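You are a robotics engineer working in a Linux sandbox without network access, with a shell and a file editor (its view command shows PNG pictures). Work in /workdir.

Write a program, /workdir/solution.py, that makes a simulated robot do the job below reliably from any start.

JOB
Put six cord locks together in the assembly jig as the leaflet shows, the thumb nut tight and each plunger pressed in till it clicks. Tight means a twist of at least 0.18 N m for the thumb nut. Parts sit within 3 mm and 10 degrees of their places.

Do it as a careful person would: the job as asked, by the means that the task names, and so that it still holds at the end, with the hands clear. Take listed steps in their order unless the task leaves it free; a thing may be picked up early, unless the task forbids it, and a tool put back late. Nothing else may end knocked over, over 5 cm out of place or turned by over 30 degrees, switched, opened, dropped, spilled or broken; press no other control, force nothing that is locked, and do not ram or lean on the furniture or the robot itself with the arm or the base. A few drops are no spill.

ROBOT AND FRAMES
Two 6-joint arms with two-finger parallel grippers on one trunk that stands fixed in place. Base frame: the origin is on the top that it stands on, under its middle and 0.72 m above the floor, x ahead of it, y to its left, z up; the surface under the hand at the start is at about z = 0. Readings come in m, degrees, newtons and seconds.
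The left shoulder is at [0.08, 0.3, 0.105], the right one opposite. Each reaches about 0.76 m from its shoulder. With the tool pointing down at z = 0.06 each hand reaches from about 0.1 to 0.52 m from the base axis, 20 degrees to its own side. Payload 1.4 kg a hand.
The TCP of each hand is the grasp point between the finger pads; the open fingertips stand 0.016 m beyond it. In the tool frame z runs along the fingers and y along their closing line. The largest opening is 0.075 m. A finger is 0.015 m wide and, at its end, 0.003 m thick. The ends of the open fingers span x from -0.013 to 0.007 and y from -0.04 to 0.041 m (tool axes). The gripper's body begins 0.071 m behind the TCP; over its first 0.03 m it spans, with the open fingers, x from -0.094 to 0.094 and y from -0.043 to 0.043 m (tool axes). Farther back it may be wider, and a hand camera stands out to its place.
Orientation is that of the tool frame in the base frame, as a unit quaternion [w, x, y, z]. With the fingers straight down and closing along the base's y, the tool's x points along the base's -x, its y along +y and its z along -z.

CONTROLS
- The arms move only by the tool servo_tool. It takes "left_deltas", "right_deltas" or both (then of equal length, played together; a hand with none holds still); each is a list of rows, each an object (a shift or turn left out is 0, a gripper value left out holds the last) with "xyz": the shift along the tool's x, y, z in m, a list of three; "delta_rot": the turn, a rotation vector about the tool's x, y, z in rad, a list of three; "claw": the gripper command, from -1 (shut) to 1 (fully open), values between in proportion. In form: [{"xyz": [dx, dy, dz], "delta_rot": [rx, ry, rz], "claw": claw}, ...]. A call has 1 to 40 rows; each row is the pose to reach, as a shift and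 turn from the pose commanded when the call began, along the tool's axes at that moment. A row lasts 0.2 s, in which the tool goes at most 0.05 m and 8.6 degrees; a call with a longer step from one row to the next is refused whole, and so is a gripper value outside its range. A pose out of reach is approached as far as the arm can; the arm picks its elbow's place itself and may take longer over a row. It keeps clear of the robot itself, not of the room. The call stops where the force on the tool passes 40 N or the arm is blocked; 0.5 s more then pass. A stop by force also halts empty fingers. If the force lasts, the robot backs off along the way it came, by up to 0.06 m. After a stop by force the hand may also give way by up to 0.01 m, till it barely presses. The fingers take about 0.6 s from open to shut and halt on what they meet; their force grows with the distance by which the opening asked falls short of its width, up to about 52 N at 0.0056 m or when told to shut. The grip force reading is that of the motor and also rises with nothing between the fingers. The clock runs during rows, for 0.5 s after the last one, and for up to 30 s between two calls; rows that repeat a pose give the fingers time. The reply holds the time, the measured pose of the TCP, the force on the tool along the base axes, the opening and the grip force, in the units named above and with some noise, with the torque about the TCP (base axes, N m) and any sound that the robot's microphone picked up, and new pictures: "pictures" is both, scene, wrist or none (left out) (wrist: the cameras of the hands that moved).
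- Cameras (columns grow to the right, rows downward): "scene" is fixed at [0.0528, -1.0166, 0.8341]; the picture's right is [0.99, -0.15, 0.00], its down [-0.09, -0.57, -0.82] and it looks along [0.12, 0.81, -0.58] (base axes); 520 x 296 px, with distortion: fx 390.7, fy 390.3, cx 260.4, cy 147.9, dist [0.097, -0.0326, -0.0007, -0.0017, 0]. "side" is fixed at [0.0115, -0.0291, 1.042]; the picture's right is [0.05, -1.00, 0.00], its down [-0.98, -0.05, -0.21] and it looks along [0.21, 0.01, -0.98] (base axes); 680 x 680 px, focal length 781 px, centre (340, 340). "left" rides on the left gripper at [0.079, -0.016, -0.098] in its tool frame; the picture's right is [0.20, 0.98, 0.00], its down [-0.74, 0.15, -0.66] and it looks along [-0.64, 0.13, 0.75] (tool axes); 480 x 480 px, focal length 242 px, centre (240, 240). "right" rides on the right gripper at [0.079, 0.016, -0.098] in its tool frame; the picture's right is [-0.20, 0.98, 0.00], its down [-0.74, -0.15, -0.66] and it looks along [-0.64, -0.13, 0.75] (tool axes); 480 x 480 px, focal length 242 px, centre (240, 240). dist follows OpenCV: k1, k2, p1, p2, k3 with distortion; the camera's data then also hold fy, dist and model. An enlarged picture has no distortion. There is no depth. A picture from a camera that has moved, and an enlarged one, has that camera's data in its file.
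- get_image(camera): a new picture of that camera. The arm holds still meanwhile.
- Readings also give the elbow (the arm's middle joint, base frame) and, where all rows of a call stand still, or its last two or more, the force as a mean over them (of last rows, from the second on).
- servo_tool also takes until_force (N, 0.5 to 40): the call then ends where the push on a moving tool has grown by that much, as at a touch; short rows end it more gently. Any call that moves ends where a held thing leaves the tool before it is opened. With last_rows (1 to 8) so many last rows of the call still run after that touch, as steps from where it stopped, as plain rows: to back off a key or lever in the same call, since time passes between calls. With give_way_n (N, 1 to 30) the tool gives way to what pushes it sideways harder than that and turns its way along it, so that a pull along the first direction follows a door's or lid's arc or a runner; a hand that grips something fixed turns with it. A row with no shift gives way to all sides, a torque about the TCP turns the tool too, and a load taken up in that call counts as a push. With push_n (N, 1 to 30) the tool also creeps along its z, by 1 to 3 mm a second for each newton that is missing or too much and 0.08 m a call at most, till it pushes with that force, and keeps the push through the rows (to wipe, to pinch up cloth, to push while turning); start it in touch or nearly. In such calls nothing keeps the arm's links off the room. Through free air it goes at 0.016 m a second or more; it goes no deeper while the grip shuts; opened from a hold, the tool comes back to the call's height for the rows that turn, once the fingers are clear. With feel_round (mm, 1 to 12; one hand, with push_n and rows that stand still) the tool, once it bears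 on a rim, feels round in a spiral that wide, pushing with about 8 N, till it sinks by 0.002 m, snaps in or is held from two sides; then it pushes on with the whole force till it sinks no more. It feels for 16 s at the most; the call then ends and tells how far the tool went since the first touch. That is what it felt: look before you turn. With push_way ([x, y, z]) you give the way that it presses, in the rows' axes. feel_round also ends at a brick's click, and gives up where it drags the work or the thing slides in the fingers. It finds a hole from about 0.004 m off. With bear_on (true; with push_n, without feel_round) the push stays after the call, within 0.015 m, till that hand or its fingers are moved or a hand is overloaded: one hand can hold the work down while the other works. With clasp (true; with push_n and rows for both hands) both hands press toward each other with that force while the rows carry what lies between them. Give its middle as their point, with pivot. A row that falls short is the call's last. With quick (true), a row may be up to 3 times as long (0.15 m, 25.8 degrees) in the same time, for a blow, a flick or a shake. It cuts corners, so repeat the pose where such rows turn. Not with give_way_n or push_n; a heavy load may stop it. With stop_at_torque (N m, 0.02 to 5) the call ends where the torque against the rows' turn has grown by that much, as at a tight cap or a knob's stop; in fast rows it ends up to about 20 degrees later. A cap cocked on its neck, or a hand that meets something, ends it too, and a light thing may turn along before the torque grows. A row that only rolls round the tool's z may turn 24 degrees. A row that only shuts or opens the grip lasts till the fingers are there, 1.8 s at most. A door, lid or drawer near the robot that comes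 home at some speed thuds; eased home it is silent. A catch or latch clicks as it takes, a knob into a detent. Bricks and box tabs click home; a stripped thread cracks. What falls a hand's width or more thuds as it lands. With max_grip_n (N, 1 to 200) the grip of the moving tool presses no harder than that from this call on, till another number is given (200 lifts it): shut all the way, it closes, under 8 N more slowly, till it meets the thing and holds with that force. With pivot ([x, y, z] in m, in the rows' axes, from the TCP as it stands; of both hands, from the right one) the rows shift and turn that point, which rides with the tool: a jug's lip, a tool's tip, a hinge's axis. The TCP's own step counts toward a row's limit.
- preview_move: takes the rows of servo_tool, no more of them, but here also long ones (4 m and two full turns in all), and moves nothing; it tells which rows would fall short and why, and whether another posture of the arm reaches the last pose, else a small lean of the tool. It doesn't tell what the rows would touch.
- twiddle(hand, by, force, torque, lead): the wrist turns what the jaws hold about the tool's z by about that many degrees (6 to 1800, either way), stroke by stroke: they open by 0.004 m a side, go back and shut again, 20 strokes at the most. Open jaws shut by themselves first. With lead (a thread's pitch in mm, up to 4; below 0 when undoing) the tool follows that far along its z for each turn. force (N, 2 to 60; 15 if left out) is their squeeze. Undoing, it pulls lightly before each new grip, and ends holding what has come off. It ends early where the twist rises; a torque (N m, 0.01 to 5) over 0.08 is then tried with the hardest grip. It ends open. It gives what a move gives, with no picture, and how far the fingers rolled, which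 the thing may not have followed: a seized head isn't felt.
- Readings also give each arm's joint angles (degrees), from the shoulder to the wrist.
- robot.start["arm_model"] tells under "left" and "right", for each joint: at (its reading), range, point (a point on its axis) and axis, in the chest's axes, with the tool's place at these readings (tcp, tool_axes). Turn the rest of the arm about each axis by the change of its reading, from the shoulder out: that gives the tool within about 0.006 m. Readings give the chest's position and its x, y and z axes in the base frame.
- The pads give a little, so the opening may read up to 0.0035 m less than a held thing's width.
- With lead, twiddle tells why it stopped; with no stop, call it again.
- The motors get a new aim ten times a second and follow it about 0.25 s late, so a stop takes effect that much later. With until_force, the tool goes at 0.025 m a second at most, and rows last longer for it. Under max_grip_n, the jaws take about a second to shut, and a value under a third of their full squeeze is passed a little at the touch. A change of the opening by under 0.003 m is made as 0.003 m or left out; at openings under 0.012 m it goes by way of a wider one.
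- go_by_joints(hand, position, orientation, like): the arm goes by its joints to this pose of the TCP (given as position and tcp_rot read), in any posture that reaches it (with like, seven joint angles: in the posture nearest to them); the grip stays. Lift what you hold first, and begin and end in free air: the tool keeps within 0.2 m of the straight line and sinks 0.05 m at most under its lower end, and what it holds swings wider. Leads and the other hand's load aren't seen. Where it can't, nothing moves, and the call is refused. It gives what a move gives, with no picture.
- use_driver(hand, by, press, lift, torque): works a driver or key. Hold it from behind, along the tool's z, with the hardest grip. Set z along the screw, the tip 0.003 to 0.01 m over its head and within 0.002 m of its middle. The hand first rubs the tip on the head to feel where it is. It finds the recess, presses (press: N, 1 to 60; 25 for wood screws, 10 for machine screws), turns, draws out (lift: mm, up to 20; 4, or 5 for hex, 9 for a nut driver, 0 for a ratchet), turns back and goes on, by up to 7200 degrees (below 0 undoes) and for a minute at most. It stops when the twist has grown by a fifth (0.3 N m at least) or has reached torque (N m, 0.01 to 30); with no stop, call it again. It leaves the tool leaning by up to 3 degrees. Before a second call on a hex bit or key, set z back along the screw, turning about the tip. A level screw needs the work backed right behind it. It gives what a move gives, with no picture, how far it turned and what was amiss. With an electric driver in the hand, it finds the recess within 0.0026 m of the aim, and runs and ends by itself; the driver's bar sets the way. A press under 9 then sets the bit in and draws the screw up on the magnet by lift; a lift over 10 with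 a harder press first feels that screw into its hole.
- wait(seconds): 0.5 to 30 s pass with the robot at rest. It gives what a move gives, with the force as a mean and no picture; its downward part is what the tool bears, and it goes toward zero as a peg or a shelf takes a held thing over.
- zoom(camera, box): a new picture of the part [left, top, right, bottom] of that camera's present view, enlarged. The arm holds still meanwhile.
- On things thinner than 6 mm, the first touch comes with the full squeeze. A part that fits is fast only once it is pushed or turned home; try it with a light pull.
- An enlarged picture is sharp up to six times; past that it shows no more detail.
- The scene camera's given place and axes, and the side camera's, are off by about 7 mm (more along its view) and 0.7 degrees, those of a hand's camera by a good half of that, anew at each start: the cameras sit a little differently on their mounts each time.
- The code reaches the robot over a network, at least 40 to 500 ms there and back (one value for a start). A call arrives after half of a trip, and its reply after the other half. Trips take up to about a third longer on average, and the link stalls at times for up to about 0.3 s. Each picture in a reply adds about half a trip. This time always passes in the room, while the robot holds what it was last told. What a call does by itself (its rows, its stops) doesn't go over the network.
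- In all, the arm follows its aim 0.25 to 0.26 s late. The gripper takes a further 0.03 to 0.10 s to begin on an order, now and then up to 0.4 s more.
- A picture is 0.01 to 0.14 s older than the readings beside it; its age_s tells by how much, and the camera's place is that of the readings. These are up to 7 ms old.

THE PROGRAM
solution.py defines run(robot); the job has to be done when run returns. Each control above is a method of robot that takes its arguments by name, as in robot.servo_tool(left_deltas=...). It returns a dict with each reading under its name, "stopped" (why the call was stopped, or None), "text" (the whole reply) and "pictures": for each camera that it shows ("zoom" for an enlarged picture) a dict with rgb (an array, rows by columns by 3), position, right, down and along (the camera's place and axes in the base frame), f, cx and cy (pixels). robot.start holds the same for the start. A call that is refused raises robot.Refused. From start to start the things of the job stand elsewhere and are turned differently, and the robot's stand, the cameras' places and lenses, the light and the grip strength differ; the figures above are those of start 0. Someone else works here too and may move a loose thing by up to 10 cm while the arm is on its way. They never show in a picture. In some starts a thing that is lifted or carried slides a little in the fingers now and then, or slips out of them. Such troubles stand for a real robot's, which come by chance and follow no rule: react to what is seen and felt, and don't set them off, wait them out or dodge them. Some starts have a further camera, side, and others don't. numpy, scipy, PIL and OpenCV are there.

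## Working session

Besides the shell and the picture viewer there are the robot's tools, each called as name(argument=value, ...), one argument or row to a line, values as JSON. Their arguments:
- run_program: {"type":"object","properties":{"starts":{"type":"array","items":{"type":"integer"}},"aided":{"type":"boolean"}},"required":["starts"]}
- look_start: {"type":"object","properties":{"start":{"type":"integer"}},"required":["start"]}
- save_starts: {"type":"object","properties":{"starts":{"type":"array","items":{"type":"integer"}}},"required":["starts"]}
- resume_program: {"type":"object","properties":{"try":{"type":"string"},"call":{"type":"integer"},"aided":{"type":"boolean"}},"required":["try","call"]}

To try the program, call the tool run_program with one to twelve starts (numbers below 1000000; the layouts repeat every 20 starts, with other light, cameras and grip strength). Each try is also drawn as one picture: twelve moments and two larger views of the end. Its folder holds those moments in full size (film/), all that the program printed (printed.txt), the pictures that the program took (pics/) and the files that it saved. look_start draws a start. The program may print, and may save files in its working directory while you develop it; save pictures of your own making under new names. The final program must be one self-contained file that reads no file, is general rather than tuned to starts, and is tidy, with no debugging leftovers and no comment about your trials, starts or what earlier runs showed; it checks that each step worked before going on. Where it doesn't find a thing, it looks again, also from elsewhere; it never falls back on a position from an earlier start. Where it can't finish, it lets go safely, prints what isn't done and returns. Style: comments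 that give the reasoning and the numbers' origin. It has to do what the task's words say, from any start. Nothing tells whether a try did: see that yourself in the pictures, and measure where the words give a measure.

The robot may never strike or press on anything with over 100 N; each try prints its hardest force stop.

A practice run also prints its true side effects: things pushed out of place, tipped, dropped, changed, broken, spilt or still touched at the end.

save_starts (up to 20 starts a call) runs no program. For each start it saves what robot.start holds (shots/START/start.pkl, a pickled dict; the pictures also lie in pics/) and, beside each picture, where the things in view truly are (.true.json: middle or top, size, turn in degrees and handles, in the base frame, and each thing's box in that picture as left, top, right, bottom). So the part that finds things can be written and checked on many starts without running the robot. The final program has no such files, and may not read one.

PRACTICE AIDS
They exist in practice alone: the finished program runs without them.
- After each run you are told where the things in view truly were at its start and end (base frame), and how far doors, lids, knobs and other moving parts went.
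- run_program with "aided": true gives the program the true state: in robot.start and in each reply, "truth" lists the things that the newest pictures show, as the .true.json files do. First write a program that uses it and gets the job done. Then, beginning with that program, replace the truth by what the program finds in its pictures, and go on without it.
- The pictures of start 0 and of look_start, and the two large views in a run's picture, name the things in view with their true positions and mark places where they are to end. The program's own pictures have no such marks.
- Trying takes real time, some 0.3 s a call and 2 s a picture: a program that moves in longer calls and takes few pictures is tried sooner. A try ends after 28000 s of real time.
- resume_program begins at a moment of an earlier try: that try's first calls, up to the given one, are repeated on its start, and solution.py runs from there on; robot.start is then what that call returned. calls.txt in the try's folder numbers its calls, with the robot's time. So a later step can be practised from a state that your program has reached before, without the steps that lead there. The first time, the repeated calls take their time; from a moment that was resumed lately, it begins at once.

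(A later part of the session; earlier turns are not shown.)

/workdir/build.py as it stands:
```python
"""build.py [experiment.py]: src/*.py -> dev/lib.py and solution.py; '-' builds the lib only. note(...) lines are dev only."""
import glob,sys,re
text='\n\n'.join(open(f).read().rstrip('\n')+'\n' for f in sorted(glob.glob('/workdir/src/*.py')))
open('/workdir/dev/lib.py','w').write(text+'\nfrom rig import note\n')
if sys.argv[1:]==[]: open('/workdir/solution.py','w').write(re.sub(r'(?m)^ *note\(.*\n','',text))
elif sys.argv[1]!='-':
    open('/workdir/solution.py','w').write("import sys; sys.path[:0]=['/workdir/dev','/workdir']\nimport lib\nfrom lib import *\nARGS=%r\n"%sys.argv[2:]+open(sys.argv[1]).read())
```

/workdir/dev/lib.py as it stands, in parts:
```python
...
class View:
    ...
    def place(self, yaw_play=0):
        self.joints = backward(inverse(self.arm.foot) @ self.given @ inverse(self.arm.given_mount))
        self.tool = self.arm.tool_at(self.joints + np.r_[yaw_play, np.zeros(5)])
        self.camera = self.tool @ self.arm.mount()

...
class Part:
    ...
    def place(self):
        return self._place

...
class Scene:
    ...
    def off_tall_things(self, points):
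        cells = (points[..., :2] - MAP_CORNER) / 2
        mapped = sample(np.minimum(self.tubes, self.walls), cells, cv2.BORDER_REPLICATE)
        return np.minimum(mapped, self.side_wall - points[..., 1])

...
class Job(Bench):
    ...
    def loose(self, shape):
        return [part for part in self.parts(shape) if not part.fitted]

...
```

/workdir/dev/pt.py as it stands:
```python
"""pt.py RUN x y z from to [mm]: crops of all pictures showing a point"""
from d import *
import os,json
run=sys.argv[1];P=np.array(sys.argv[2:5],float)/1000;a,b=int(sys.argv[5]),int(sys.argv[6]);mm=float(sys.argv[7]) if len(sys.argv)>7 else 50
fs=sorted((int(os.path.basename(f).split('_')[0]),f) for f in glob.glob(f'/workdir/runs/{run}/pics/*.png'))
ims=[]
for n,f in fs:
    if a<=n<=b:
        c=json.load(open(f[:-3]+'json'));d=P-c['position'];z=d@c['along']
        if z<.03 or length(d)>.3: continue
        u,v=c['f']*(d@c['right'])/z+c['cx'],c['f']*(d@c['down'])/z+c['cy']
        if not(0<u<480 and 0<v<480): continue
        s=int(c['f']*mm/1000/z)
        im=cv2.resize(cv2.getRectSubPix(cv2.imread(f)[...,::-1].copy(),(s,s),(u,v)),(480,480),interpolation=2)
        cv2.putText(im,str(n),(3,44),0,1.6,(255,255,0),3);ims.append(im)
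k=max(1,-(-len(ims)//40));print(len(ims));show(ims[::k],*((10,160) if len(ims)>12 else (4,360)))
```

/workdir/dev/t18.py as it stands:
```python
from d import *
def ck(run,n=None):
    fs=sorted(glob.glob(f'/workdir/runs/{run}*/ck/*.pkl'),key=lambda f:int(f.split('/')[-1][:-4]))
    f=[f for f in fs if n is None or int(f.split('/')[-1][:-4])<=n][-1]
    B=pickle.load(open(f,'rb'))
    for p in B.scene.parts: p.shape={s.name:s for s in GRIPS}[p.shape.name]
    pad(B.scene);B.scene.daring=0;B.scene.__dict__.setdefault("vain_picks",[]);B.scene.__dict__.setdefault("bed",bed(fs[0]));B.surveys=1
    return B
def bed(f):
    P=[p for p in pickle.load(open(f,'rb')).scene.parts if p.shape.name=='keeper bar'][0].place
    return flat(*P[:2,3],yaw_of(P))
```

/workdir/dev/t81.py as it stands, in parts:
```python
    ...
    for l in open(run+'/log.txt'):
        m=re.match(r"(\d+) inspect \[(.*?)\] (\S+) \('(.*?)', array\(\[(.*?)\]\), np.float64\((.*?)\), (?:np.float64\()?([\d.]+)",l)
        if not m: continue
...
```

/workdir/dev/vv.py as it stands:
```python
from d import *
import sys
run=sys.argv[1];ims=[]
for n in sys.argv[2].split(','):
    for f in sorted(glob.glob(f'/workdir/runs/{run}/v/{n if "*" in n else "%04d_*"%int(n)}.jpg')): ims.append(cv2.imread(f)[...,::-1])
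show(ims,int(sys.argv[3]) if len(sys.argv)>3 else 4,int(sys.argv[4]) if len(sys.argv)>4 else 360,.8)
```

run_program(
  starts=[5042,5045,5048,5063,5069,5074,5090,5093,5097,5111,5112,5119],
)

```text
start 5042: the program ran to its end; ended at 4288 s after 2641 calls; force stops 0; side effects: none; picture: runs/057_start5042/film.png
truly, at the start (base frame, m): keeper bar middle [0.462, 0.114, 0.006], turned -96.0 degrees; cord lock ball middle [0.331, 0.308, 0.01], turned -6.0 degrees; small spring middle [0.499, -0.184, 0.005], turned 24.0 degrees; cord lock ball middle [0.419, 0.317, 0.01], turned -26.0 degrees; cord lock ball middle [0.225, 0.009, 0.01], turned -60.0 degrees; cord lock ball middle [0.312, -0.071, 0.01], turned -101.0 degrees; cord lock ball middle [0.177, 0.234, 0.01], turned -104.0 degrees; small spring middle [0.479, -0.088, 0.005], turned 140.0 degrees; cord lock ball middle [0.22, 0.128, 0.01], turned -86.0 degrees; thumb nut middle [0.129, -0.107, 0.008], turned 111.0 degrees; loose plunger middle [0.335, 0.027, 0.006], turned 1.0 degrees; loose plunger middle [0.259, -0.225, 0.006], turned 145.0 degrees; loose plunger middle [0.127, -0.168, 0.006], turned -128.0 degrees; loose plunger middle [0.212, -0.032, 0.006], turned -7.0 degrees; loose plunger middle [0.459, -0.131, 0.006], turned 45.0 degrees; loose plunger middle [0.162, -0.24, 0.006], turned 1.0 degrees
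truly, at the end (base frame, m): keeper bar middle [0.27, 0.022, 0.024], turned 90.0 degrees; cord lock ball middle [0.27, 0.127, 0.019], turned -90.0 degrees; small spring middle [0.499, -0.184, 0.005], turned 24.0 degrees; cord lock ball middle [0.27, -0.051, 0.019], turned -91.0 degrees; small spring middle [0.24, 0.249, 0.005], turned 163.0 degrees; cord lock ball middle [0.27, -0.019, 0.019], turned -90.0 degrees; cord lock ball middle [0.27, -0.083, 0.019], turned -90.0 degrees; cord lock ball middle [0.27, 0.063, 0.019], turned -90.0 degrees; small spring middle [0.479, -0.088, 0.005], turned 140.0 degrees; cord lock ball middle [0.27, 0.095, 0.019], turned -90.0 degrees; thumb nut middle [0.27, 0.023, 0.038], turned -165.0 degrees; loose plunger middle [0.335, 0.027, 0.006], turned 1.0 degrees; loose plunger middle [0.259, -0.225, 0.006], turned 145.0 degrees; loose plunger middle [0.127, -0.168, 0.006], turned -128.0 degrees; loose plunger middle [0.212, -0.032, 0.006], turned -7.0 degrees; loose plunger middle [0.459, -0.131, 0.006], turned 45.0 degrees
ABORT SystemError('time cap')
left 1 real 4800 cpu 509

start 5045: the program ran to its end; ended at 4413 s after 2436 calls; force stops 0; side effects: none; picture: runs/057_start5045/film.png
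truly, at the start (base frame, m): keeper bar middle [0.431, 0.219, 0.006], turned -90.0 degrees; cord lock ball middle [0.199, 0.1, 0.01], turned 65.0 degrees; cord lock ball middle [0.495, 0.066, 0.01], turned 85.0 degrees; cord lock ball middle [0.197, 0.188, 0.01], turned -75.0 degrees; cord lock ball middle [0.493, 0.161, 0.01], turned 41.0 degrees; cord lock ball middle [0.2, 0.282, 0.01], turned 54.0 degrees; cord lock ball middle [0.323, -0.029, 0.01], turned -115.0 degrees; small spring middle [0.493, -0.083, 0.005], turned 76.0 degrees; thumb nut middle [0.195, 0.047, 0.008], turned 79.0 degrees; loose plunger middle [0.284, 0.26, 0.006], turned -178.0 degrees; loose plunger middle [0.218, -0.22, 0.006], turned 140.0 degrees; loose plunger middle [0.459, -0.127, 0.006], turned 100.0 degrees; loose plunger middle [0.494, -0.19, 0.006], turned -34.0 degrees; loose plunger middle [0.496, -0.143, 0.006], turned 80.0 degrees; loose plunger middle [0.196, -0.049, 0.006], turned -107.0 degrees; sample tube middle [0.377, -0.282, 0.033], turned 47.0 degrees
truly, at the end (base frame, m): keeper bar middle [0.27, 0.023, 0.024], turned 90.0 degrees; cord lock ball middle [0.27, 0.096, 0.019], turned 89.0 degrees; cord lock ball middle [0.27, -0.05, 0.019], turned -91.0 degrees; cord lock ball middle [0.27, 0.128, 0.019], turned -92.0 degrees; cord lock ball middle [0.27, -0.082, 0.019], turned -90.0 degrees; cord lock ball middle [0.27, 0.064, 0.019], turned -89.0 degrees; cord lock ball middle [0.27, -0.018, 0.019], turned -90.0 degrees; thumb nut middle [0.27, 0.023, 0.038], turned -96.0 degrees; loose plunger middle [0.27, 0.128, 0.032], turned 88.0 degrees; loose plunger middle [0.27, -0.018, 0.032], turned -90.0 degrees; loose plunger middle [0.27, -0.082, 0.032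], turned 90.0 degrees; loose plunger middle [0.27, 0.096, 0.033], turned -90.0 degrees; loose plunger middle [0.27, -0.05, 0.032], turned -91.0 degrees; loose plunger middle [0.27, 0.064, 0.032], turned -90.0 degrees; ball board middle [0.36, 0.158, 0.005], turned -90.0 degrees; sample tube middle [0.245, -0.351, 0.033], turned -31.0 degrees
ABORT SystemError('time cap')
left 0 real 4801 cpu 314

start 5048: the program ran to its end; ended at 2001 s after 1159 calls; force stops 0; side effects: none; picture: runs/057_start5048/film.png
truly, at the start (base frame, m): keeper bar middle [0.431, 0.173, 0.006], turned -94.0 degrees; cord lock ball middle [0.288, 0.272, 0.01], turned 92.0 degrees; small spring middle [0.149, -0.083, 0.005], turned 97.0 degrees; cord lock ball middle [0.491, 0.153, 0.01], turned -6.0 degrees; small spring middle [0.237, 0.05, 0.005], turned -118.0 degrees; cord lock ball middle [0.352, 0.294, 0.01], turned 133.0 degrees; small spring middle [0.48, 0.044, 0.005], turned -123.0 degrees; cord lock ball middle [0.323, -0.101, 0.01], turned 74.0 degrees; small spring middle [0.497, -0.021, 0.005], turned 152.0 degrees; cord lock ball middle [0.186, -0.143, 0.01], turned 135.0 degrees; small spring middle [0.496, -0.174, 0.005], turned -9.0 degrees; cord lock ball middle [0.307, 0.09, 0.01], turned -131.0 degrees; small spring middle [0.379, 0.036, 0.005], turned -39.0 degrees; thumb nut middle [0.109, -0.139, 0.008], turned 117.0 degrees; loose plunger middle [0.298, 0.202, 0.006], turned 172.0 degrees; loose plunger middle [0.453, 0.008, 0.006], turned -166.0 degrees
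truly, at the end (base frame, m): keeper bar middle [0.27, 0.023, 0.024], turned -90.0 degrees; cord lock ball middle [0.27, 0.128, 0.019], turned -87.0 degrees; small spring middle [0.27, -0.05, 0.016], turned 169.0 degrees; cord lock ball middle [0.27, -0.018, 0.019], turned -89.0 degrees; small spring middle [0.27, -0.084, 0.016], turned -171.0 degrees; cord lock ball middle [0.27, 0.096, 0.019], turned 94.0 degrees; small spring middle [0.271, 0.096, 0.016], turned 55.0 degrees; cord lock ball middle [0.27, -0.082, 0.019], turned 90.0 degrees; small spring middle [0.534, 0.039, 0.004], turned 1.0 degrees; cord lock ball middle [0.27, -0.05, 0.019], turned -90.0 degrees; small spring middle [0.269, -0.02, 0.016], turned -39.0 degrees; cord lock ball middle [0.27, 0.064, 0.019], turned 89.0 degrees; small spring middle [0.27, 0.064, 0.016], turned -43.0 degrees; thumb nut middle [0.27, 0.023, 0.038], turned -79.0 degrees; loose plunger middle [0.298, 0.202, 0.006], turned 172.0 degrees; loose plunger middle [0.453, 0.008, 0.006], turned -166.0 degrees
ABORT SystemError('time cap')
left 1 real 2396 cpu 135

start 5063: the program ran to its end; ended at 2431 s after 1648 calls; force stops 0; side effects: none; picture: runs/057_start5063/film.png
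truly, at the start (base frame, m): keeper bar middle [0.44, 0.148, 0.006], turned -90.0 degrees; cord lock ball middle [0.373, 0.017, 0.01], turned -128.0 degrees; small spring middle [0.193, 0.127, 0.005], turned 90.0 degrees; cord lock ball middle [0.499, 0.163, 0.01], turned 68.0 degrees; cord lock ball middle [0.324, -0.055, 0.01], turned -90.0 degrees; small spring middle [0.185, 0.176, 0.005], turned 45.0 degrees; cord lock ball middle [0.384, 0.343, 0.01], turned -12.0 degrees; small spring middle [0.316, 0.039, 0.005], turned 45.0 degrees; cord lock ball middle [0.312, 0.079, 0.01], turned -140.0 degrees; small spring middle [0.187, -0.039, 0.005], turned -83.0 degrees; cord lock ball middle [0.231, 0.099, 0.01], turned 46.0 degrees; small spring middle [0.466, -0.178, 0.005], turned -130.0 degrees; thumb nut middle [0.134, -0.199, 0.008], turned 28.0 degrees; loose plunger middle [0.173, 0.027, 0.006], turned -79.0 degrees; loose plunger middle [0.49, -0.096, 0.006], turned 90.0 degrees; loose plunger middle [0.218, -0.082, 0.006], turned 154.0 degrees
truly, at the end (base frame, m): keeper bar middle [0.27, 0.023, 0.024], turned 90.0 degrees; cord lock ball middle [0.27, -0.05, 0.019], turned 93.0 degrees; small spring middle [0.271, 0.128, 0.016], turned -75.0 degrees; cord lock ball middle [0.27, -0.018, 0.019], turned 90.0 degrees; cord lock ball middle [0.27, -0.082, 0.019], turned -90.0 degrees; small spring middle [0.271, 0.064, 0.016], turned -6.0 degrees; cord lock ball middle [0.27, 0.128, 0.019], turned -91.0 degrees; small spring middle [0.27, -0.049, 0.016], turned -62.0 degrees; cord lock ball middle [0.27, 0.064, 0.019], turned 90.0 degrees; small spring middle [0.27, 0.097, 0.016], turned 14.0 degrees; cord lock ball middle [0.27, 0.096, 0.019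], turned 89.0 degrees; thumb nut middle [0.27, 0.023, 0.038], turned 73.0 degrees; loose plunger middle [0.27, 0.128, 0.032], turned 89.0 degrees; loose plunger middle [0.27, -0.018, 0.032], turned -90.0 degrees; loose plunger middle [0.27, -0.05, 0.032], turned -87.0 degrees; loose plunger middle [0.27, 0.096, 0.032], turned 88.0 degrees
All six cord locks are put together.
left 0 real 2863 cpu 161

start 5069: the program ran to its end; ended at 2405 s after 1455 calls; force stops 0; side effects: none; picture: runs/057_start5069/film.png
truly, at the start (base frame, m): keeper bar middle [0.44, 0.248, 0.006], turned -90.0 degrees; cord lock ball middle [0.196, 0.238, 0.01], turned -35.0 degrees; small spring middle [0.32, 0.239, 0.005], turned 78.0 degrees; cord lock ball middle [0.194, 0.315, 0.01], turned 47.0 degrees; cord lock ball middle [0.24, 0.382, 0.01], turned -103.0 degrees; small spring middle [0.439, -0.128, 0.005], turned 19.0 degrees; cord lock ball middle [0.398, 0.152, 0.01], turned 90.0 degrees; cord lock ball middle [0.222, -0.119, 0.01], turned -174.0 degrees; cord lock ball middle [0.493, 0.204, 0.01], turned -42.0 degrees; thumb nut middle [0.456, 0.041, 0.008], turned 157.0 degrees; loose plunger middle [0.397, 0.241, 0.006], turned 51.0 degrees; loose plunger middle [0.329, 0.136, 0.006], turned 27.0 degrees; loose plunger middle [0.304, -0.001, 0.006], turned 82.0 degrees; loose plunger middle [0.22, -0.005, 0.006], turned -53.0 degrees; loose plunger middle [0.32, 0.175, 0.006], turned 117.0 degrees; loose plunger middle [0.513, -0.134, 0.006], turned -179.0 degrees
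truly, at the end (base frame, m): keeper bar middle [0.269, 0.122, 0.024], turned 90.0 degrees; cord lock ball middle [0.27, 0.227, 0.019], turned -89.0 degrees; cord lock ball middle [0.27, 0.195, 0.019], turned -90.0 degrees; cord lock ball middle [0.27, 0.081, 0.019], turned 92.0 degrees; small spring middle [0.271, 0.164, 0.016], turned -78.0 degrees; cord lock ball middle [0.27, 0.163, 0.019], turned 88.0 degrees; cord lock ball middle [0.27, 0.017, 0.019], turned -90.0 degrees; cord lock ball middle [0.27, 0.049, 0.019], turned -90.0 degrees; thumb nut middle [0.27, 0.123, 0.038], turned -26.0 degrees; loose plunger middle [0.27, 0.163, 0.032], turned 86.0 degrees; loose plunger middle [0.27, 0.227, 0.032], turned -89.0 degrees; loose plunger middle [0.27, 0.017, 0.032], turned 90.0 degrees; loose plunger middle [0.27, 0.049, 0.032], turned -90.0 degrees; loose plunger middle [0.27, 0.195, 0.032], turned -90.0 degrees; loose plunger middle [0.27, 0.081, 0.032], turned 94.0 degrees; sample tube middle [0.245, -0.251, 0.033], turned -31.0 degrees
All six cord locks are put together.
left 0 real 2790 cpu 134

start 5074: the program ran to its end; ended at 1612 s after 1062 calls; force stops 0; side effects: none; picture: runs/057_start5074/film.png
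truly, at the start (base frame, m): keeper bar middle [0.438, 0.184, 0.006], turned -89.0 degrees; cord lock ball middle [0.49, 0.199, 0.01], turned 130.0 degrees; cord lock ball middle [0.387, 0.033, 0.01], turned 85.0 degrees; small spring middle [0.474, -0.097, 0.005], turned 37.0 degrees; cord lock ball middle [0.241, 0.244, 0.01], turned 178.0 degrees; cord lock ball middle [0.16, -0.01, 0.01], turned 82.0 degrees; cord lock ball middle [0.495, 0.074, 0.01], turned 149.0 degrees; cord lock ball middle [0.297, 0.259, 0.01], turned -169.0 degrees; thumb nut middle [0.134, -0.144, 0.008], turned 137.0 degrees; loose plunger middle [0.309, -0.03, 0.006], turned 162.0 degrees; loose plunger middle [0.47, -0.185, 0.006], turned -9.0 degrees; loose plunger middle [0.444, -0.005, 0.006], turned -149.0 degrees; loose plunger middle [0.21, -0.146, 0.006], turned -152.0 degrees; loose plunger middle [0.309, 0.048, 0.006], turned 106.0 degrees; loose plunger middle [0.198, 0.056, 0.006], turned -75.0 degrees; sample tube middle [0.377, -0.282, 0.033], turned 47.0 degrees
truly, at the end (base frame, m): keeper bar middle [0.27, 0.023, 0.024], turned 90.0 degrees; cord lock ball middle [0.27, -0.082, 0.019], turned 90.0 degrees; cord lock ball middle [0.27, 0.064, 0.019], turned 90.0 degrees; small spring middle [0.27, -0.017, 0.016], turned -14.0 degrees; cord lock ball middle [0.27, 0.096, 0.019], turned 88.0 degrees; small spring middle [0.271, 0.065, 0.016], turned -120.0 degrees; cord lock ball middle [0.27, -0.018, 0.019], turned 90.0 degrees; small spring middle [0.27, 0.128, 0.016], turned 53.0 degrees; cord lock ball middle [0.27, -0.05, 0.019], turned 90.0 degrees; cord lock ball middle [0.27, 0.128, 0.019], turned 89.0 degrees; small spring middle [0.27, 0.026, 0.049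], turned -49.0 degrees; thumb nut middle [0.27, 0.023, 0.038], turned -167.0 degrees; loose plunger middle [0.309, -0.03, 0.006], turned 162.0 degrees; loose plunger middle [0.47, -0.185, 0.006], turned -9.0 degrees; loose plunger middle [0.444, -0.005, 0.006], turned -149.0 degrees; loose plunger middle [0.21, -0.146, 0.006], turned -152.0 degrees
ABORT SystemError('time cap')
left 1 real 2058 cpu 189

start 5090: the program ran to its end; ended at 3587 s after 2346 calls; force stops 0; side effects: none; picture: runs/057_start5090/film.png
truly, at the start (base frame, m): keeper bar middle [0.483, 0.28, 0.006], turned 90.0 degrees; cord lock ball middle [0.147, 0.147, 0.01], turned 175.0 degrees; cord lock ball middle [0.493, 0.095, 0.01], turned -173.0 degrees; small spring middle [0.492, 0.026, 0.005], turned -46.0 degrees; cord lock ball middle [0.31, 0.187, 0.01], turned 127.0 degrees; small spring middle [0.327, 0.073, 0.005], turned 17.0 degrees; cord lock ball middle [0.429, 0.181, 0.01], turned -73.0 degrees; small spring middle [0.503, -0.098, 0.005], turned 23.0 degrees; cord lock ball middle [0.291, 0.281, 0.01], turned 91.0 degrees; small spring middle [0.43, 0.112, 0.005], turned 134.0 degrees; cord lock ball middle [0.173, -0.064, 0.01], turned 175.0 degrees; thumb nut middle [0.196, 0.104, 0.008], turned -138.0 degrees; loose plunger middle [0.429, 0.277, 0.006], turned -114.0 degrees; loose plunger middle [0.49, -0.14, 0.006], turned -155.0 degrees; loose plunger middle [0.143, 0.033, 0.006], turned -133.0 degrees; loose plunger middle [0.256, -0.131, 0.006], turned -156.0 degrees
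truly, at the end (base frame, m): keeper bar middle [0.271, 0.073, 0.024], turned -90.0 degrees; cord lock ball middle [0.27, 0.114, 0.019], turned 90.0 degrees; cord lock ball middle [0.27, 0.0, 0.019], turned 90.0 degrees; small spring middle [0.27, -0.001, 0.016], turned 16.0 degrees; cord lock ball middle [0.27, 0.146, 0.019], turned 89.0 degrees; small spring middle [0.271, 0.031, 0.016], turned 175.0 degrees; cord lock ball middle [0.27, 0.032, 0.019], turned -92.0 degrees; small spring middle [0.271, 0.147, 0.016], turned 106.0 degrees; cord lock ball middle [0.27, 0.178, 0.019], turned -91.0 degrees; small spring middle [0.269, 0.114, 0.016], turned -178.0 degrees; cord lock ball middle [0.27, -0.032, 0.019], turned -90.0 degrees; thumb nut middle [0.27, 0.072, 0.038], turned 78.0 degrees; loose plunger middle [0.27, 0.032, 0.032], turned 88.0 degrees; loose plunger middle [0.27, -0.032, 0.032], turned -90.0 degrees; loose plunger middle [0.27, 0.0, 0.032], turned -90.0 degrees; loose plunger middle [0.27, 0.114, 0.032], turned 92.0 degrees
All six cord locks are put together.
left 0 real 4109 cpu 310

start 5093: the program ran to its end; ended at 2864 s after 2021 calls; force stops 0; side effects: none; picture: runs/057_start5093/film.png
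truly, at the start (base frame, m): keeper bar middle [0.44, 0.148, 0.006], turned -90.0 degrees; cord lock ball middle [0.394, 0.101, 0.01], turned -92.0 degrees; small spring middle [0.183, -0.137, 0.005], turned -2.0 degrees; cord lock ball middle [0.494, 0.243, 0.01], turned 100.0 degrees; small spring middle [0.437, -0.135, 0.005], turned -56.0 degrees; cord lock ball middle [0.502, 0.117, 0.01], turned -15.0 degrees; small spring middle [0.304, -0.211, 0.005], turned 102.0 degrees; cord lock ball middle [0.171, 0.123, 0.01], turned -109.0 degrees; small spring middle [0.314, 0.177, 0.005], turned -150.0 degrees; cord lock ball middle [0.309, 0.075, 0.01], turned 176.0 degrees; small spring middle [0.427, -0.208, 0.004], turned 93.0 degrees; cord lock ball middle [0.139, -0.122, 0.01], turned -52.0 degrees; small spring middle [0.48, -0.178, 0.005], turned 63.0 degrees; thumb nut middle [0.488, -0.218, 0.008], turned -136.0 degrees; loose plunger middle [0.208, 0.283, 0.006], turned -149.0 degrees; loose plunger middle [0.503, 0.026, 0.006], turned 68.0 degrees
truly, at the end (base frame, m): keeper bar middle [0.27, 0.022, 0.024], turned 90.0 degrees; cord lock ball middle [0.27, 0.095, 0.019], turned -90.0 degrees; small spring middle [0.27, -0.05, 0.016], turned -12.0 degrees; cord lock ball middle [0.27, -0.05, 0.019], turned -90.0 degrees; small spring middle [0.271, -0.017, 0.016], turned 107.0 degrees; cord lock ball middle [0.27, -0.019, 0.019], turned -88.0 degrees; small spring middle [0.27, -0.082, 0.016], turned 105.0 degrees; cord lock ball middle [0.27, 0.127, 0.019], turned -92.0 degrees; small spring middle [0.271, 0.127, 0.016], turned 44.0 degrees; cord lock ball middle [0.27, 0.063, 0.019], turned 89.0 degrees; small spring middle [0.27, 0.096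, 0.016], turned -71.0 degrees; cord lock ball middle [0.27, -0.083, 0.019], turned -89.0 degrees; small spring middle [0.27, 0.063, 0.016], turned 180.0 degrees; thumb nut middle [0.27, 0.022, 0.038], turned -170.0 degrees; loose plunger middle [0.27, 0.095, 0.032], turned 90.0 degrees; loose plunger middle [0.27, -0.05, 0.032], turned 90.0 degrees
All six cord locks are put together.
left 0 real 3385 cpu 192

start 5097: the program ran to its end; ended at 4446 s after 2611 calls; force stops 0; side effects: none; picture: runs/057_start5097/film.png
truly, at the start (base frame, m): keeper bar middle [0.439, 0.17, 0.006], turned -88.0 degrees; cord lock ball middle [0.21, 0.06, 0.01], turned 50.0 degrees; cord lock ball middle [0.233, 0.23, 0.01], turned 80.0 degrees; small spring middle [0.483, 0.098, 0.005], turned -51.0 degrees; cord lock ball middle [0.311, -0.164, 0.01], turned 95.0 degrees; small spring middle [0.519, -0.226, 0.005], turned -87.0 degrees; cord lock ball middle [0.317, 0.072, 0.01], turned 95.0 degrees; cord lock ball middle [0.204, 0.114, 0.01], turned 130.0 degrees; small spring middle [0.194, -0.035, 0.005], turned -109.0 degrees; cord lock ball middle [0.143, -0.075, 0.01], turned 57.0 degrees; thumb nut middle [0.145, -0.155, 0.008], turned -116.0 degrees; loose plunger middle [0.347, 0.032, 0.006], turned 140.0 degrees; loose plunger middle [0.472, -0.093, 0.006], turned 161.0 degrees; loose plunger middle [0.473, -0.19, 0.006], turned -117.0 degrees; loose plunger middle [0.499, 0.176, 0.006], turned 176.0 degrees; loose plunger middle [0.436, -0.032, 0.006], turned -134.0 degrees
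truly, at the end (base frame, m): keeper bar middle [0.27, 0.023, 0.024], turned 90.0 degrees; cord lock ball middle [0.27, 0.064, 0.019], turned 89.0 degrees; cord lock ball middle [0.27, -0.018, 0.019], turned -91.0 degrees; small spring middle [0.27, -0.082, 0.016], turned -105.0 degrees; cord lock ball middle [0.27, 0.128, 0.019], turned 89.0 degrees; cord lock ball middle [0.27, 0.096, 0.019], turned 90.0 degrees; small spring middle [0.271, -0.05, 0.016], turned 176.0 degrees; cord lock ball middle [0.27, -0.082, 0.019], turned 91.0 degrees; thumb nut middle [0.27, 0.022, 0.038], turned -87.0 degrees; loose plunger middle [0.27, 0.096, 0.032], turned 90.0 degrees; loose plunger middle [0.27, -0.082, 0.032], turned -88.0 degrees; loose plunger middle [0.275, 0.028, 0.051], turned 87.0 degrees; loose plunger middle [0.27, -0.018, 0.032], turned 89.0 degrees; ball board middle [0.373, 0.168, 0.005], turned -87.0 degrees; sample tube middle [0.245, -0.351, 0.033], turned -31.0 degrees; sample tube middle [0.311, -0.351, 0.033], turned 0.0 degrees
ABORT SystemError('time cap')
left 0 real 4801 cpu 358

start 5111: the program ran to its end; ended at 3371 s after 2137 calls; force stops 0; side effects: none; picture: runs/057_start5111/film.png
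truly, at the start (base frame, m): keeper bar middle [0.44, 0.148, 0.006], turned -90.0 degrees; cord lock ball middle [0.307, 0.104, 0.01], turned 173.0 degrees; small spring middle [0.496, 0.088, 0.005], turned -96.0 degrees; cord lock ball middle [0.499, 0.267, 0.01], turned 146.0 degrees; small spring middle [0.37, 0.138, 0.01], turned -22.0 degrees; cord lock ball middle [0.328, 0.053, 0.01], turned -110.0 degrees; small spring middle [0.487, -0.171, 0.005], turned 123.0 degrees; cord lock ball middle [0.204, 0.002, 0.01], turned 157.0 degrees; small spring middle [0.498, 0.131, 0.005], turned -155.0 degrees; cord lock ball middle [0.218, 0.213, 0.01], turned 65.0 degrees; small spring middle [0.216, 0.067, 0.005], turned 68.0 degrees; cord lock ball middle [0.259, 0.282, 0.01], turned 72.0 degrees; small spring middle [0.488, 0.003, 0.005], turned -56.0 degrees; thumb nut middle [0.168, -0.086, 0.008], turned 40.0 degrees; loose plunger middle [0.09, 0.011, 0.006], turned 162.0 degrees; loose plunger middle [0.125, -0.092, 0.006], turned -95.0 degrees
truly, at the end (base frame, m): keeper bar middle [0.27, 0.022, 0.024], turned -90.0 degrees; cord lock ball middle [0.27, 0.095, 0.019], turned -91.0 degrees; small spring middle [0.27, 0.064, 0.016], turned -79.0 degrees; cord lock ball middle [0.27, -0.082, 0.019], turned -91.0 degrees; small spring middle [0.27, 0.127, 0.016], turned 19.0 degrees; cord lock ball middle [0.27, -0.019, 0.019], turned -90.0 degrees; cord lock ball middle [0.27, -0.05, 0.019], turned -90.0 degrees; small spring middle [0.27, -0.019, 0.016], turned 24.0 degrees; cord lock ball middle [0.27, 0.128, 0.019], turned -90.0 degrees; small spring middle [0.27, 0.097, 0.016], turned -124.0 degrees; cord lock ball middle [0.27, 0.063, 0.019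], turned -89.0 degrees; small spring middle [0.271, -0.051, 0.016], turned -16.0 degrees; thumb nut middle [0.27, 0.022, 0.038], turned -40.0 degrees; loose plunger middle [0.27, -0.05, 0.032], turned -90.0 degrees; loose plunger middle [0.27, 0.128, 0.032], turned -90.0 degrees; loose plunger middle [0.27, -0.082, 0.032], turned -91.0 degrees
All six cord locks are put together.
left 0 real 3924 cpu 246

start 5112: the program ran to its end; ended at 2995 s after 1845 calls; force stops 0; side effects: none; picture: runs/057_start5112/film.png
truly, at the start (base frame, m): keeper bar middle [0.39, 0.098, 0.006], turned -90.0 degrees; cord lock ball middle [0.465, 0.237, 0.01], turned 68.0 degrees; small spring middle [0.252, 0.211, 0.005], turned -81.0 degrees; cord lock ball middle [0.311, 0.264, 0.01], turned -1.0 degrees; small spring middle [0.14, -0.01, 0.005], turned -97.0 degrees; cord lock ball middle [0.071, 0.117, 0.01], turned 143.0 degrees; small spring middle [0.256, 0.066, 0.005], turned -168.0 degrees; cord lock ball middle [0.208, 0.163, 0.01], turned -3.0 degrees; small spring middle [0.24, 0.121, 0.004], turned -90.0 degrees; cord lock ball middle [0.042, -0.121, 0.01], turned 46.0 degrees; small spring middle [0.153, -0.054, 0.005], turned 127.0 degrees; cord lock ball middle [0.263, 0.119, 0.01], turned 94.0 degrees; small spring middle [0.402, -0.095, 0.005], turned -71.0 degrees; thumb nut middle [0.431, -0.266, 0.008], turned -55.0 degrees; loose plunger middle [0.193, -0.26, 0.006], turned -87.0 degrees; loose plunger middle [0.26, -0.004, 0.006], turned 113.0 degrees
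truly, at the end (base frame, m): keeper bar middle [0.22, -0.027, 0.024], turned -90.0 degrees; small spring middle [0.221, -0.132, 0.016], turned 130.0 degrees; small spring middle [0.22, 0.014, 0.016], turned -105.0 degrees; cord lock ball middle [0.22, -0.068, 0.019], turned 88.0 degrees; small spring middle [0.22, 0.078, 0.016], turned 104.0 degrees; cord lock ball middle [0.22, -0.1, 0.019], turned 89.0 degrees; small spring middle [0.22, 0.048, 0.016], turned 75.0 degrees; cord lock ball middle [0.22, -0.132, 0.019], turned 90.0 degrees; small spring middle [0.22, -0.069, 0.016], turned -106.0 degrees; cord lock ball middle [0.22, 0.014, 0.019], turned 90.0 degrees; small spring middle [0.221, -0.099, 0.016], turned 128.0 degrees; thumb nut middle [0.22, -0.028, 0.038], turned 63.0 degrees; loose plunger middle [0.22, 0.014, 0.032], turned 90.0 degrees; loose plunger middle [0.22, 0.078, 0.032], turned -91.0 degrees; loose plunger middle [0.22, -0.132, 0.032], turned 90.0 degrees; loose plunger middle [0.22, 0.046, 0.032], turned 91.0 degrees
All six cord locks are put together.
left 0 real 3380 cpu 179

start 5119: the program ran to its end; ended at 3560 s after 2109 calls; force stops 0; side effects: none; picture: runs/057_start5119/film.png
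truly, at the start (base frame, m): keeper bar middle [0.419, 0.113, 0.006], turned -92.0 degrees; cord lock ball middle [0.488, -0.126, 0.01], turned 115.0 degrees; cord lock ball middle [0.159, 0.04, 0.01], turned -174.0 degrees; cord lock ball middle [0.323, -0.156, 0.01], turned -102.0 degrees; cord lock ball middle [0.247, 0.223, 0.01], turned 14.0 degrees; small spring middle [0.302, -0.267, 0.005], turned 90.0 degrees; cord lock ball middle [0.268, -0.264, 0.01], turned 0.0 degrees; cord lock ball middle [0.441, -0.076, 0.01], turned -111.0 degrees; small spring middle [0.329, -0.317, 0.005], turned 174.0 degrees; thumb nut middle [0.23, -0.189, 0.008], turned -105.0 degrees; loose plunger middle [0.488, -0.201, 0.006], turned -130.0 degrees; loose plunger middle [0.179, -0.326, 0.006], turned 171.0 degrees; loose plunger middle [0.31, -0.202, 0.006], turned -176.0 degrees; loose plunger middle [0.198, -0.146, 0.006], turned 18.0 degrees; loose plunger middle [0.477, -0.054, 0.006], turned 179.0 degrees; loose plunger middle [0.486, 0.087, 0.006], turned 140.0 degrees
truly, at the end (base frame, m): keeper bar middle [0.27, -0.078, 0.024], turned -90.0 degrees; cord lock ball middle [0.27, -0.151, 0.019], turned 90.0 degrees; cord lock ball middle [0.27, 0.027, 0.019], turned 90.0 degrees; small spring middle [0.308, 0.147, 0.004], turned -23.0 degrees; cord lock ball middle [0.27, -0.037, 0.019], turned 91.0 degrees; small spring middle [0.396, -0.074, 0.005], turned -110.0 degrees; cord lock ball middle [0.27, -0.005, 0.019], turned -90.0 degrees; small spring middle [0.302, -0.267, 0.005], turned 90.0 degrees; cord lock ball middle [0.27, -0.183, 0.019], turned 91.0 degrees; cord lock ball middle [0.27, -0.119, 0.019], turned -90.0 degrees; small spring middle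 [0.329, -0.317, 0.005], turned 174.0 degrees; thumb nut middle [0.191, 0.436, 0.013], turned 108.0 degrees; loose plunger middle [0.488, -0.201, 0.006], turned -130.0 degrees; loose plunger middle [0.179, -0.326, 0.006], turned 171.0 degrees; loose plunger middle [0.31, -0.202, 0.006], turned -176.0 degrees; loose plunger middle [0.198, -0.146, 0.006], turned 18.0 degrees
Stopped: no thumb nut is to be found. Still to do: fit the thumb nut 0 mm along the jig, fit the spring -105 mm along the jig, fit the spring -73 mm along the jig, fit the spring -41 mm along the jig, fit the spring 41 mm along the jig, fit the spring 73 mm along the jig, fit the spring 105 mm along
left 0 real 4035 cpu 520
```

```bash
cd /workdir && python3 build.py && cat > tr <<'E'
#!/bin/sh
for r in /workdir/runs/$1*; do echo "== ${r##*/}: $(grep -E 'TROUBLE|DROP' $r/log.txt | grep -v 'for practice' | sed 's/ TROUBLE//;s/ \[.*//;s/the //g;s/something is in way of/blocked/' | tr '\n' ';')"; done
E
chmod +x tr; ./tr 057
```

```text
== 057_start5042: 463 DROP keeper bar jig;619 DROP thumb nut jig;1181 thumb nut isn't where it was;1952 no thumb nut is to be found;2345 DROP thumb nut jig;2436 thumb nut doesn't go in;2561 DROP spring jig;
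== 057_start5045: 588 ball hasn't stayed as it was put;644 DROP keeper bar jig;889 a ball has left its place;998 DROP thumb nut jig;1017 DROP thumb nut jig;1335 DROP spring ball tray;1899 DROP plunger jig;
== 057_start5048: 480 DROP keeper bar jig;642 DROP thumb nut jig;808 DROP thumb nut ball tray;980 DROP spring plunger tray;1106 no hand can get at spring;1147 no hand can get at spring;1148 no hand can get at spring;1149 no hand can get at spring;1150 no hand can get at spring;1151 no hand can get at spring;1152 no hand can get at spring;1153 no hand can get at spring;1154 no hand can get at spring;1155 no hand can get at spring;1156 no hand can get at spring;1157 no hand can get at spring;1158 no hand can get at spring;1159 no hand can get at spring;
== 057_start5063: 259 right arm can't get there;510 thumb nut doesn't go in;647 DROP spring plunger tray;704 DROP spring jig;850 DROP spring jig;1180 DROP plunger jig;
== 057_start5069: 204 ball isn't where it was;524 DROP spring plunger tray;603 DROP spring jig;663 DROP spring jig;953 DROP plunger ball tray;
== 057_start5074: 393 a part has slipped out of right hand;544 DROP spring jig;578 blocked left hand;615 DROP spring plunger tray;775 DROP spring plunger tray;985 fingers don't have spring;999 blocked left hand;1019 fingers don't have spring;1021 no hand can get at spring;1023 no hand can get at spring;1042 fingers don't have spring;1044 no hand can get at spring;1046 no hand can get at spring;1048 no hand can get at spring;1050 no hand can get at spring;1056 no hand can get at spring;1058 no hand can get at spring;1060 no hand can get at spring;1062 no hand can get at spring;
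== 057_start5090: 642 DROP plunger jig;804 a part has slipped out of left hand;983 DROP plunger jig;1146 a part has slipped out of right hand;1297 DROP plunger jig;1469 DROP plunger jig;
== 057_start5093: 395 thumb nut doesn't go in;436 thumb nut doesn't go in;821 fingers don't have spring;835 fingers don't have spring;855 fingers don't have spring;995 DROP plunger jig;1136 DROP plunger ball tray;1221 blocked right hand;1378 DROP plunger plunger tray;1562 DROP plunger jig;1763 fingers don't have plunger;1792 fingers don't have plunger;1819 fingers don't have plunger;
== 057_start5097: 628 fingers don't have spring;797 a part has slipped out of right hand;861 DROP plunger jig;1044 DROP plunger jig;1259 DROP plunger jig;1467 DROP plunger jig;2498 no plunger is to be found;
== 057_start5111: 332 DROP ball jig;507 DROP ball ball tray;566 DROP ball jig;1082 DROP thumb nut jig;1411 fingers don't have spring;1427 a part has slipped out of right hand;1542 blocked right hand;1557 blocked right hand;2019 blocked right hand;2034 blocked left hand;2067 plunger hasn't stayed as it was put;2089 plunger hasn't stayed as it was put;
== 057_start5112: 257 DROP ball jig;337 DROP ball jig;394 DROP ball jig;731 DROP thumb nut jig;1518 blocked left hand;
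== 057_start5119: 132 DROP ball ball tray;209 DROP ball plunger tray;257 DROP ball jig;499 DROP thumb nut jig;1365 no thumb nut is to be found;2106 no thumb nut is to be found;
```

```bash
cd /workdir/dev && cat t43.py; cat > t83.py <<'E'
from t18 import *
B=ck('057_start5119',1365);print(B.scene.side_wall)
B=ck('057_start5048',1150);S=B.scene;p=B.loose(SPRING)[0];print(p.middle,p.place[:3,2],S.off_tall_things(p.middle))
E
python3 t83.py; python3 pt.py 057_start5119 191 436 13 500 900 120; cp ../v/a.png ../v/b.png; python3 pt.py 057_start5048 534 39 4 1000 1300 120
```

```text
from t18 import *
def scene_of(f):
    B,C,tips=cal(f);C.fit();views=C.views
    S=Scene(C.fixtures);S.parts.append(Part(BAR,find_bar(views)));S.map_tall_things(views);B.scene=S
    return B,S,views
if __name__=='__main__':
  lib.note=lambda *a,**k:None
  out=[]
  for run in sys.argv[1:]:
    B,S,views=scene_of(f'/workdir/runs/{run}/s.pkl')
    P=map_points(1,0)
    im=np.dstack([top_view(views,[v.rgb[...,k] for v in views],P) for k in range(3)]).clip(0,255).astype(np.uint8)
    u=least_unlike_mat(views,P+4*Z)
    im2=cv2.cvtColor((u*1500).clip(0,255).astype(np.uint8),8)
    for I in im,im2:
      for F,c in ((S.walls,(255,0,0)),(S.tubes,(0,0,255))):
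        m=cv2.resize((F<0).astype(np.uint8),None,fx=2,fy=2,interpolation=0)
        cv2.drawContours(I,cv2.findContours(m,1,1)[0],-1,c,1)
      cv2.line(I,(0,int(S.side_wall+560)),(660,int(S.side_wall+560)),(255,0,255))
    for l in open(f'/workdir/runs/{run}/log.txt'):
        if ' inspect ' in l and l[0].isdigit():
            x,y=map(float,l.split('[')[1].split()[:2]);cv2.circle(im2,(int(x+70),int(y+560)),9,(255,160,0) if l.strip().endswith('None') else (0,255,0),1)
    out+=[im,im2] if len(sys.argv)==2 else [im2]
  cv2.imwrite('/workdir/v/a.png',np.hstack(out)[...,::-1])
434.5
[541.1   25.13   3.5 ] [0. 1. 0.] 2.875
8
14
```

View /workdir/v/a.png

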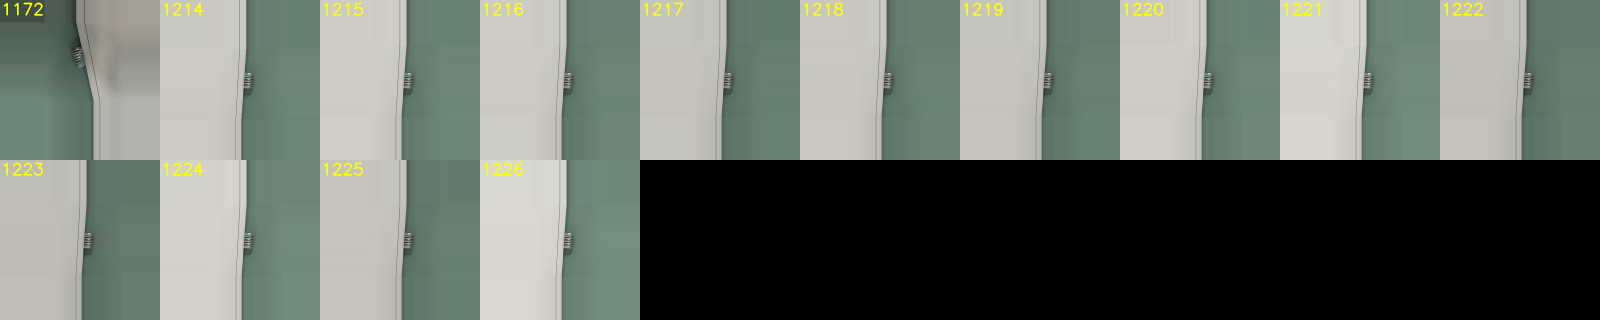

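View /workdir/v/b.png

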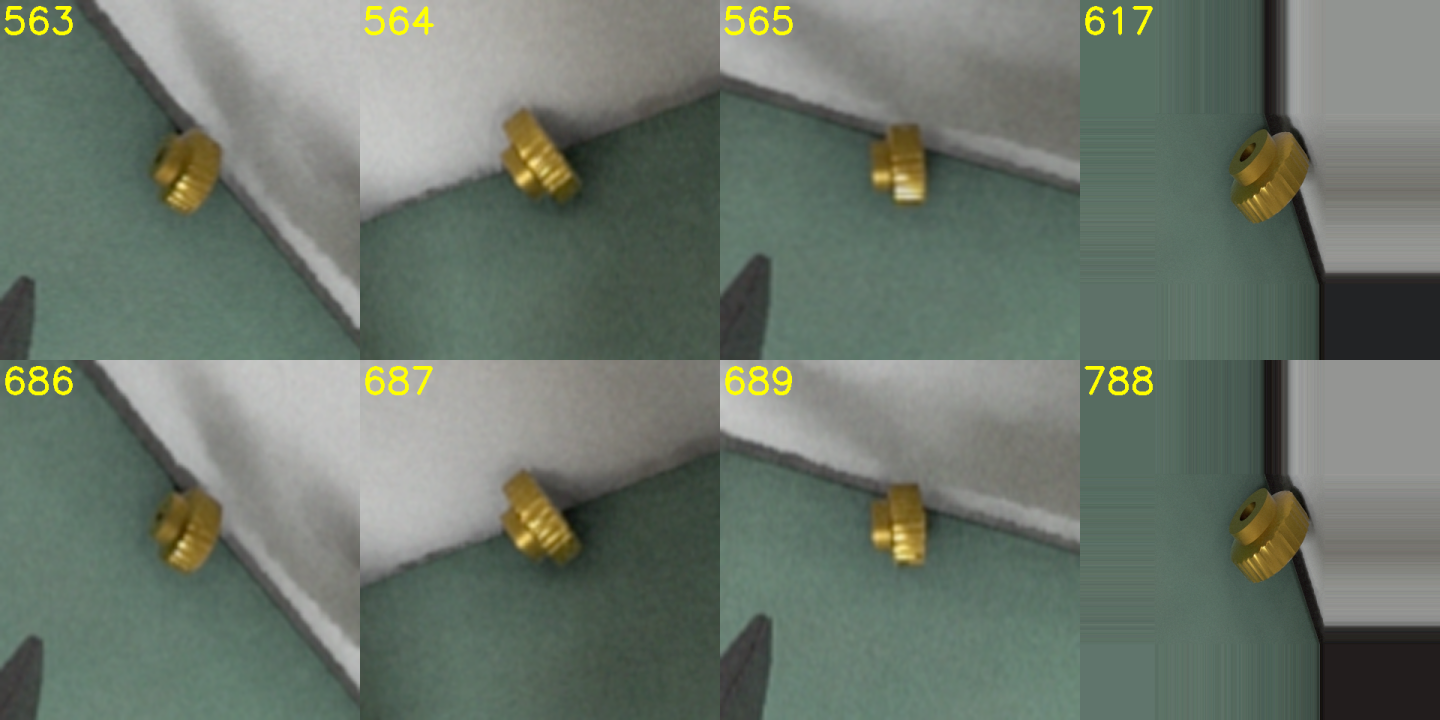

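```bash
cd /workdir && awk '$1>499 && $1<1365' runs/057_start5119/log.txt | grep inspect | sed 's/np.float64//g;s/array//g' | awk '{gsub(/[][]/," "); if ($4>400 && $3>140 && $3<260) print}' | cut -c1-150; W=160 ./lg 057_start5042 619 2345 'lag\|line' | grep -v "'plunger'" | head -20; cd dev;  python3 vv.py 057_start5119 "$(awk '$1>499 && $1<1365' ../runs/057_start5119/log.txt | grep inspect | awk '{gsub(/[][]/," "); if ($4>400 && $3>140 && $3<260) printf "%s,",$1}' | sed 's/,$//')" 5 300
```

```text
565 inspect  198. 425.   0.  0.00 ('thumb nut', ( 196.49, 434.4 ,  11.27 ), (49.0), (0.25))
730 inspect  198. 425.   0.  0.00 ('thumb nut', ( 196.79, 436.33,  11.27 ), (49.0), (0.36))
619 DROP thumb nut jig [278.06 97.35 64.39] [13.52 64.48 64.39]
626 measure 0.03 [1.67 -0.9 8.52] [-0. -0. -0.]
713 TROUBLE dropped for practice
1080 inspect [264.84 88.41 0. ] 30.00 ('thumb nut', ([280.03, 97.05, 41.26]), (49.0), np.float64(0.14))
1081 inspect [280.03 97.05 41.26] 30.00 ('thumb nut', ([282.84, 102. , 41.26]), (49.0), np.float64(0.33))
1081 move thumb nut [282.84 102. 41.26] 10.95 right True [-0.77 0. 0.64]
1086 track 0.58 0.18 [-3.7 -2.85 -1.95]
1181 TROUBLE the thumb nut isn't where it was
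1762 inspect [270. 100. 0.] 30.00 ('thumb nut', ([281.93, 98.22, 38. ]), (0.0), np.float64(0.74))
1774 inspect [270. 120. 0.] 30.00 ('thumb nut', ([280.32, 102.97, 43.01]), (89.0), np.float64(0.41))
1777 inspect [290. 120. 0.] 16.00 ('spring', ([292.71, 128.67, 21. ]), (0.0), 0.7)
1779 inspect [292.71 128.67 21. ] 0.00 ('spring', ([293.41, 119.29, 5. ]), (0.0), 0.7)
1780 inspect [293.41 119.29 5. ] 0.00 ('spring', ([293.41, 119.29, 5. ]), (0.0), 0.7)
1792 inspect [290. 140. 0.] 16.00 ('spring', ([294.03, 124.27, 21.01]), (0.0), 0.7)
1793 inspect [294.03 124.27 21.01] 0.00 ('spring', ([293.67, 119.2 , 5. ]), (0.0), 0.7)
1924 held [0. 0. 0.] clock: 3090.2
1952 TROUBLE no thumb nut is to be found
2328 inspect [264.84 88.41 0. ] 30.00 ('thumb nut', ([280.56, 94.74, 41.26]), (49.0), np.float64(0.2))
2329 inspect [280.56 94.74 41.26] 30.00 ('thumb nut', ([281.51, 98.12, 38. ]), (0.0), np.float64(0.74))
2329 move thumb nut [281.51 98.12 38. ] 2.66 left True [0. -0. 1.]
```

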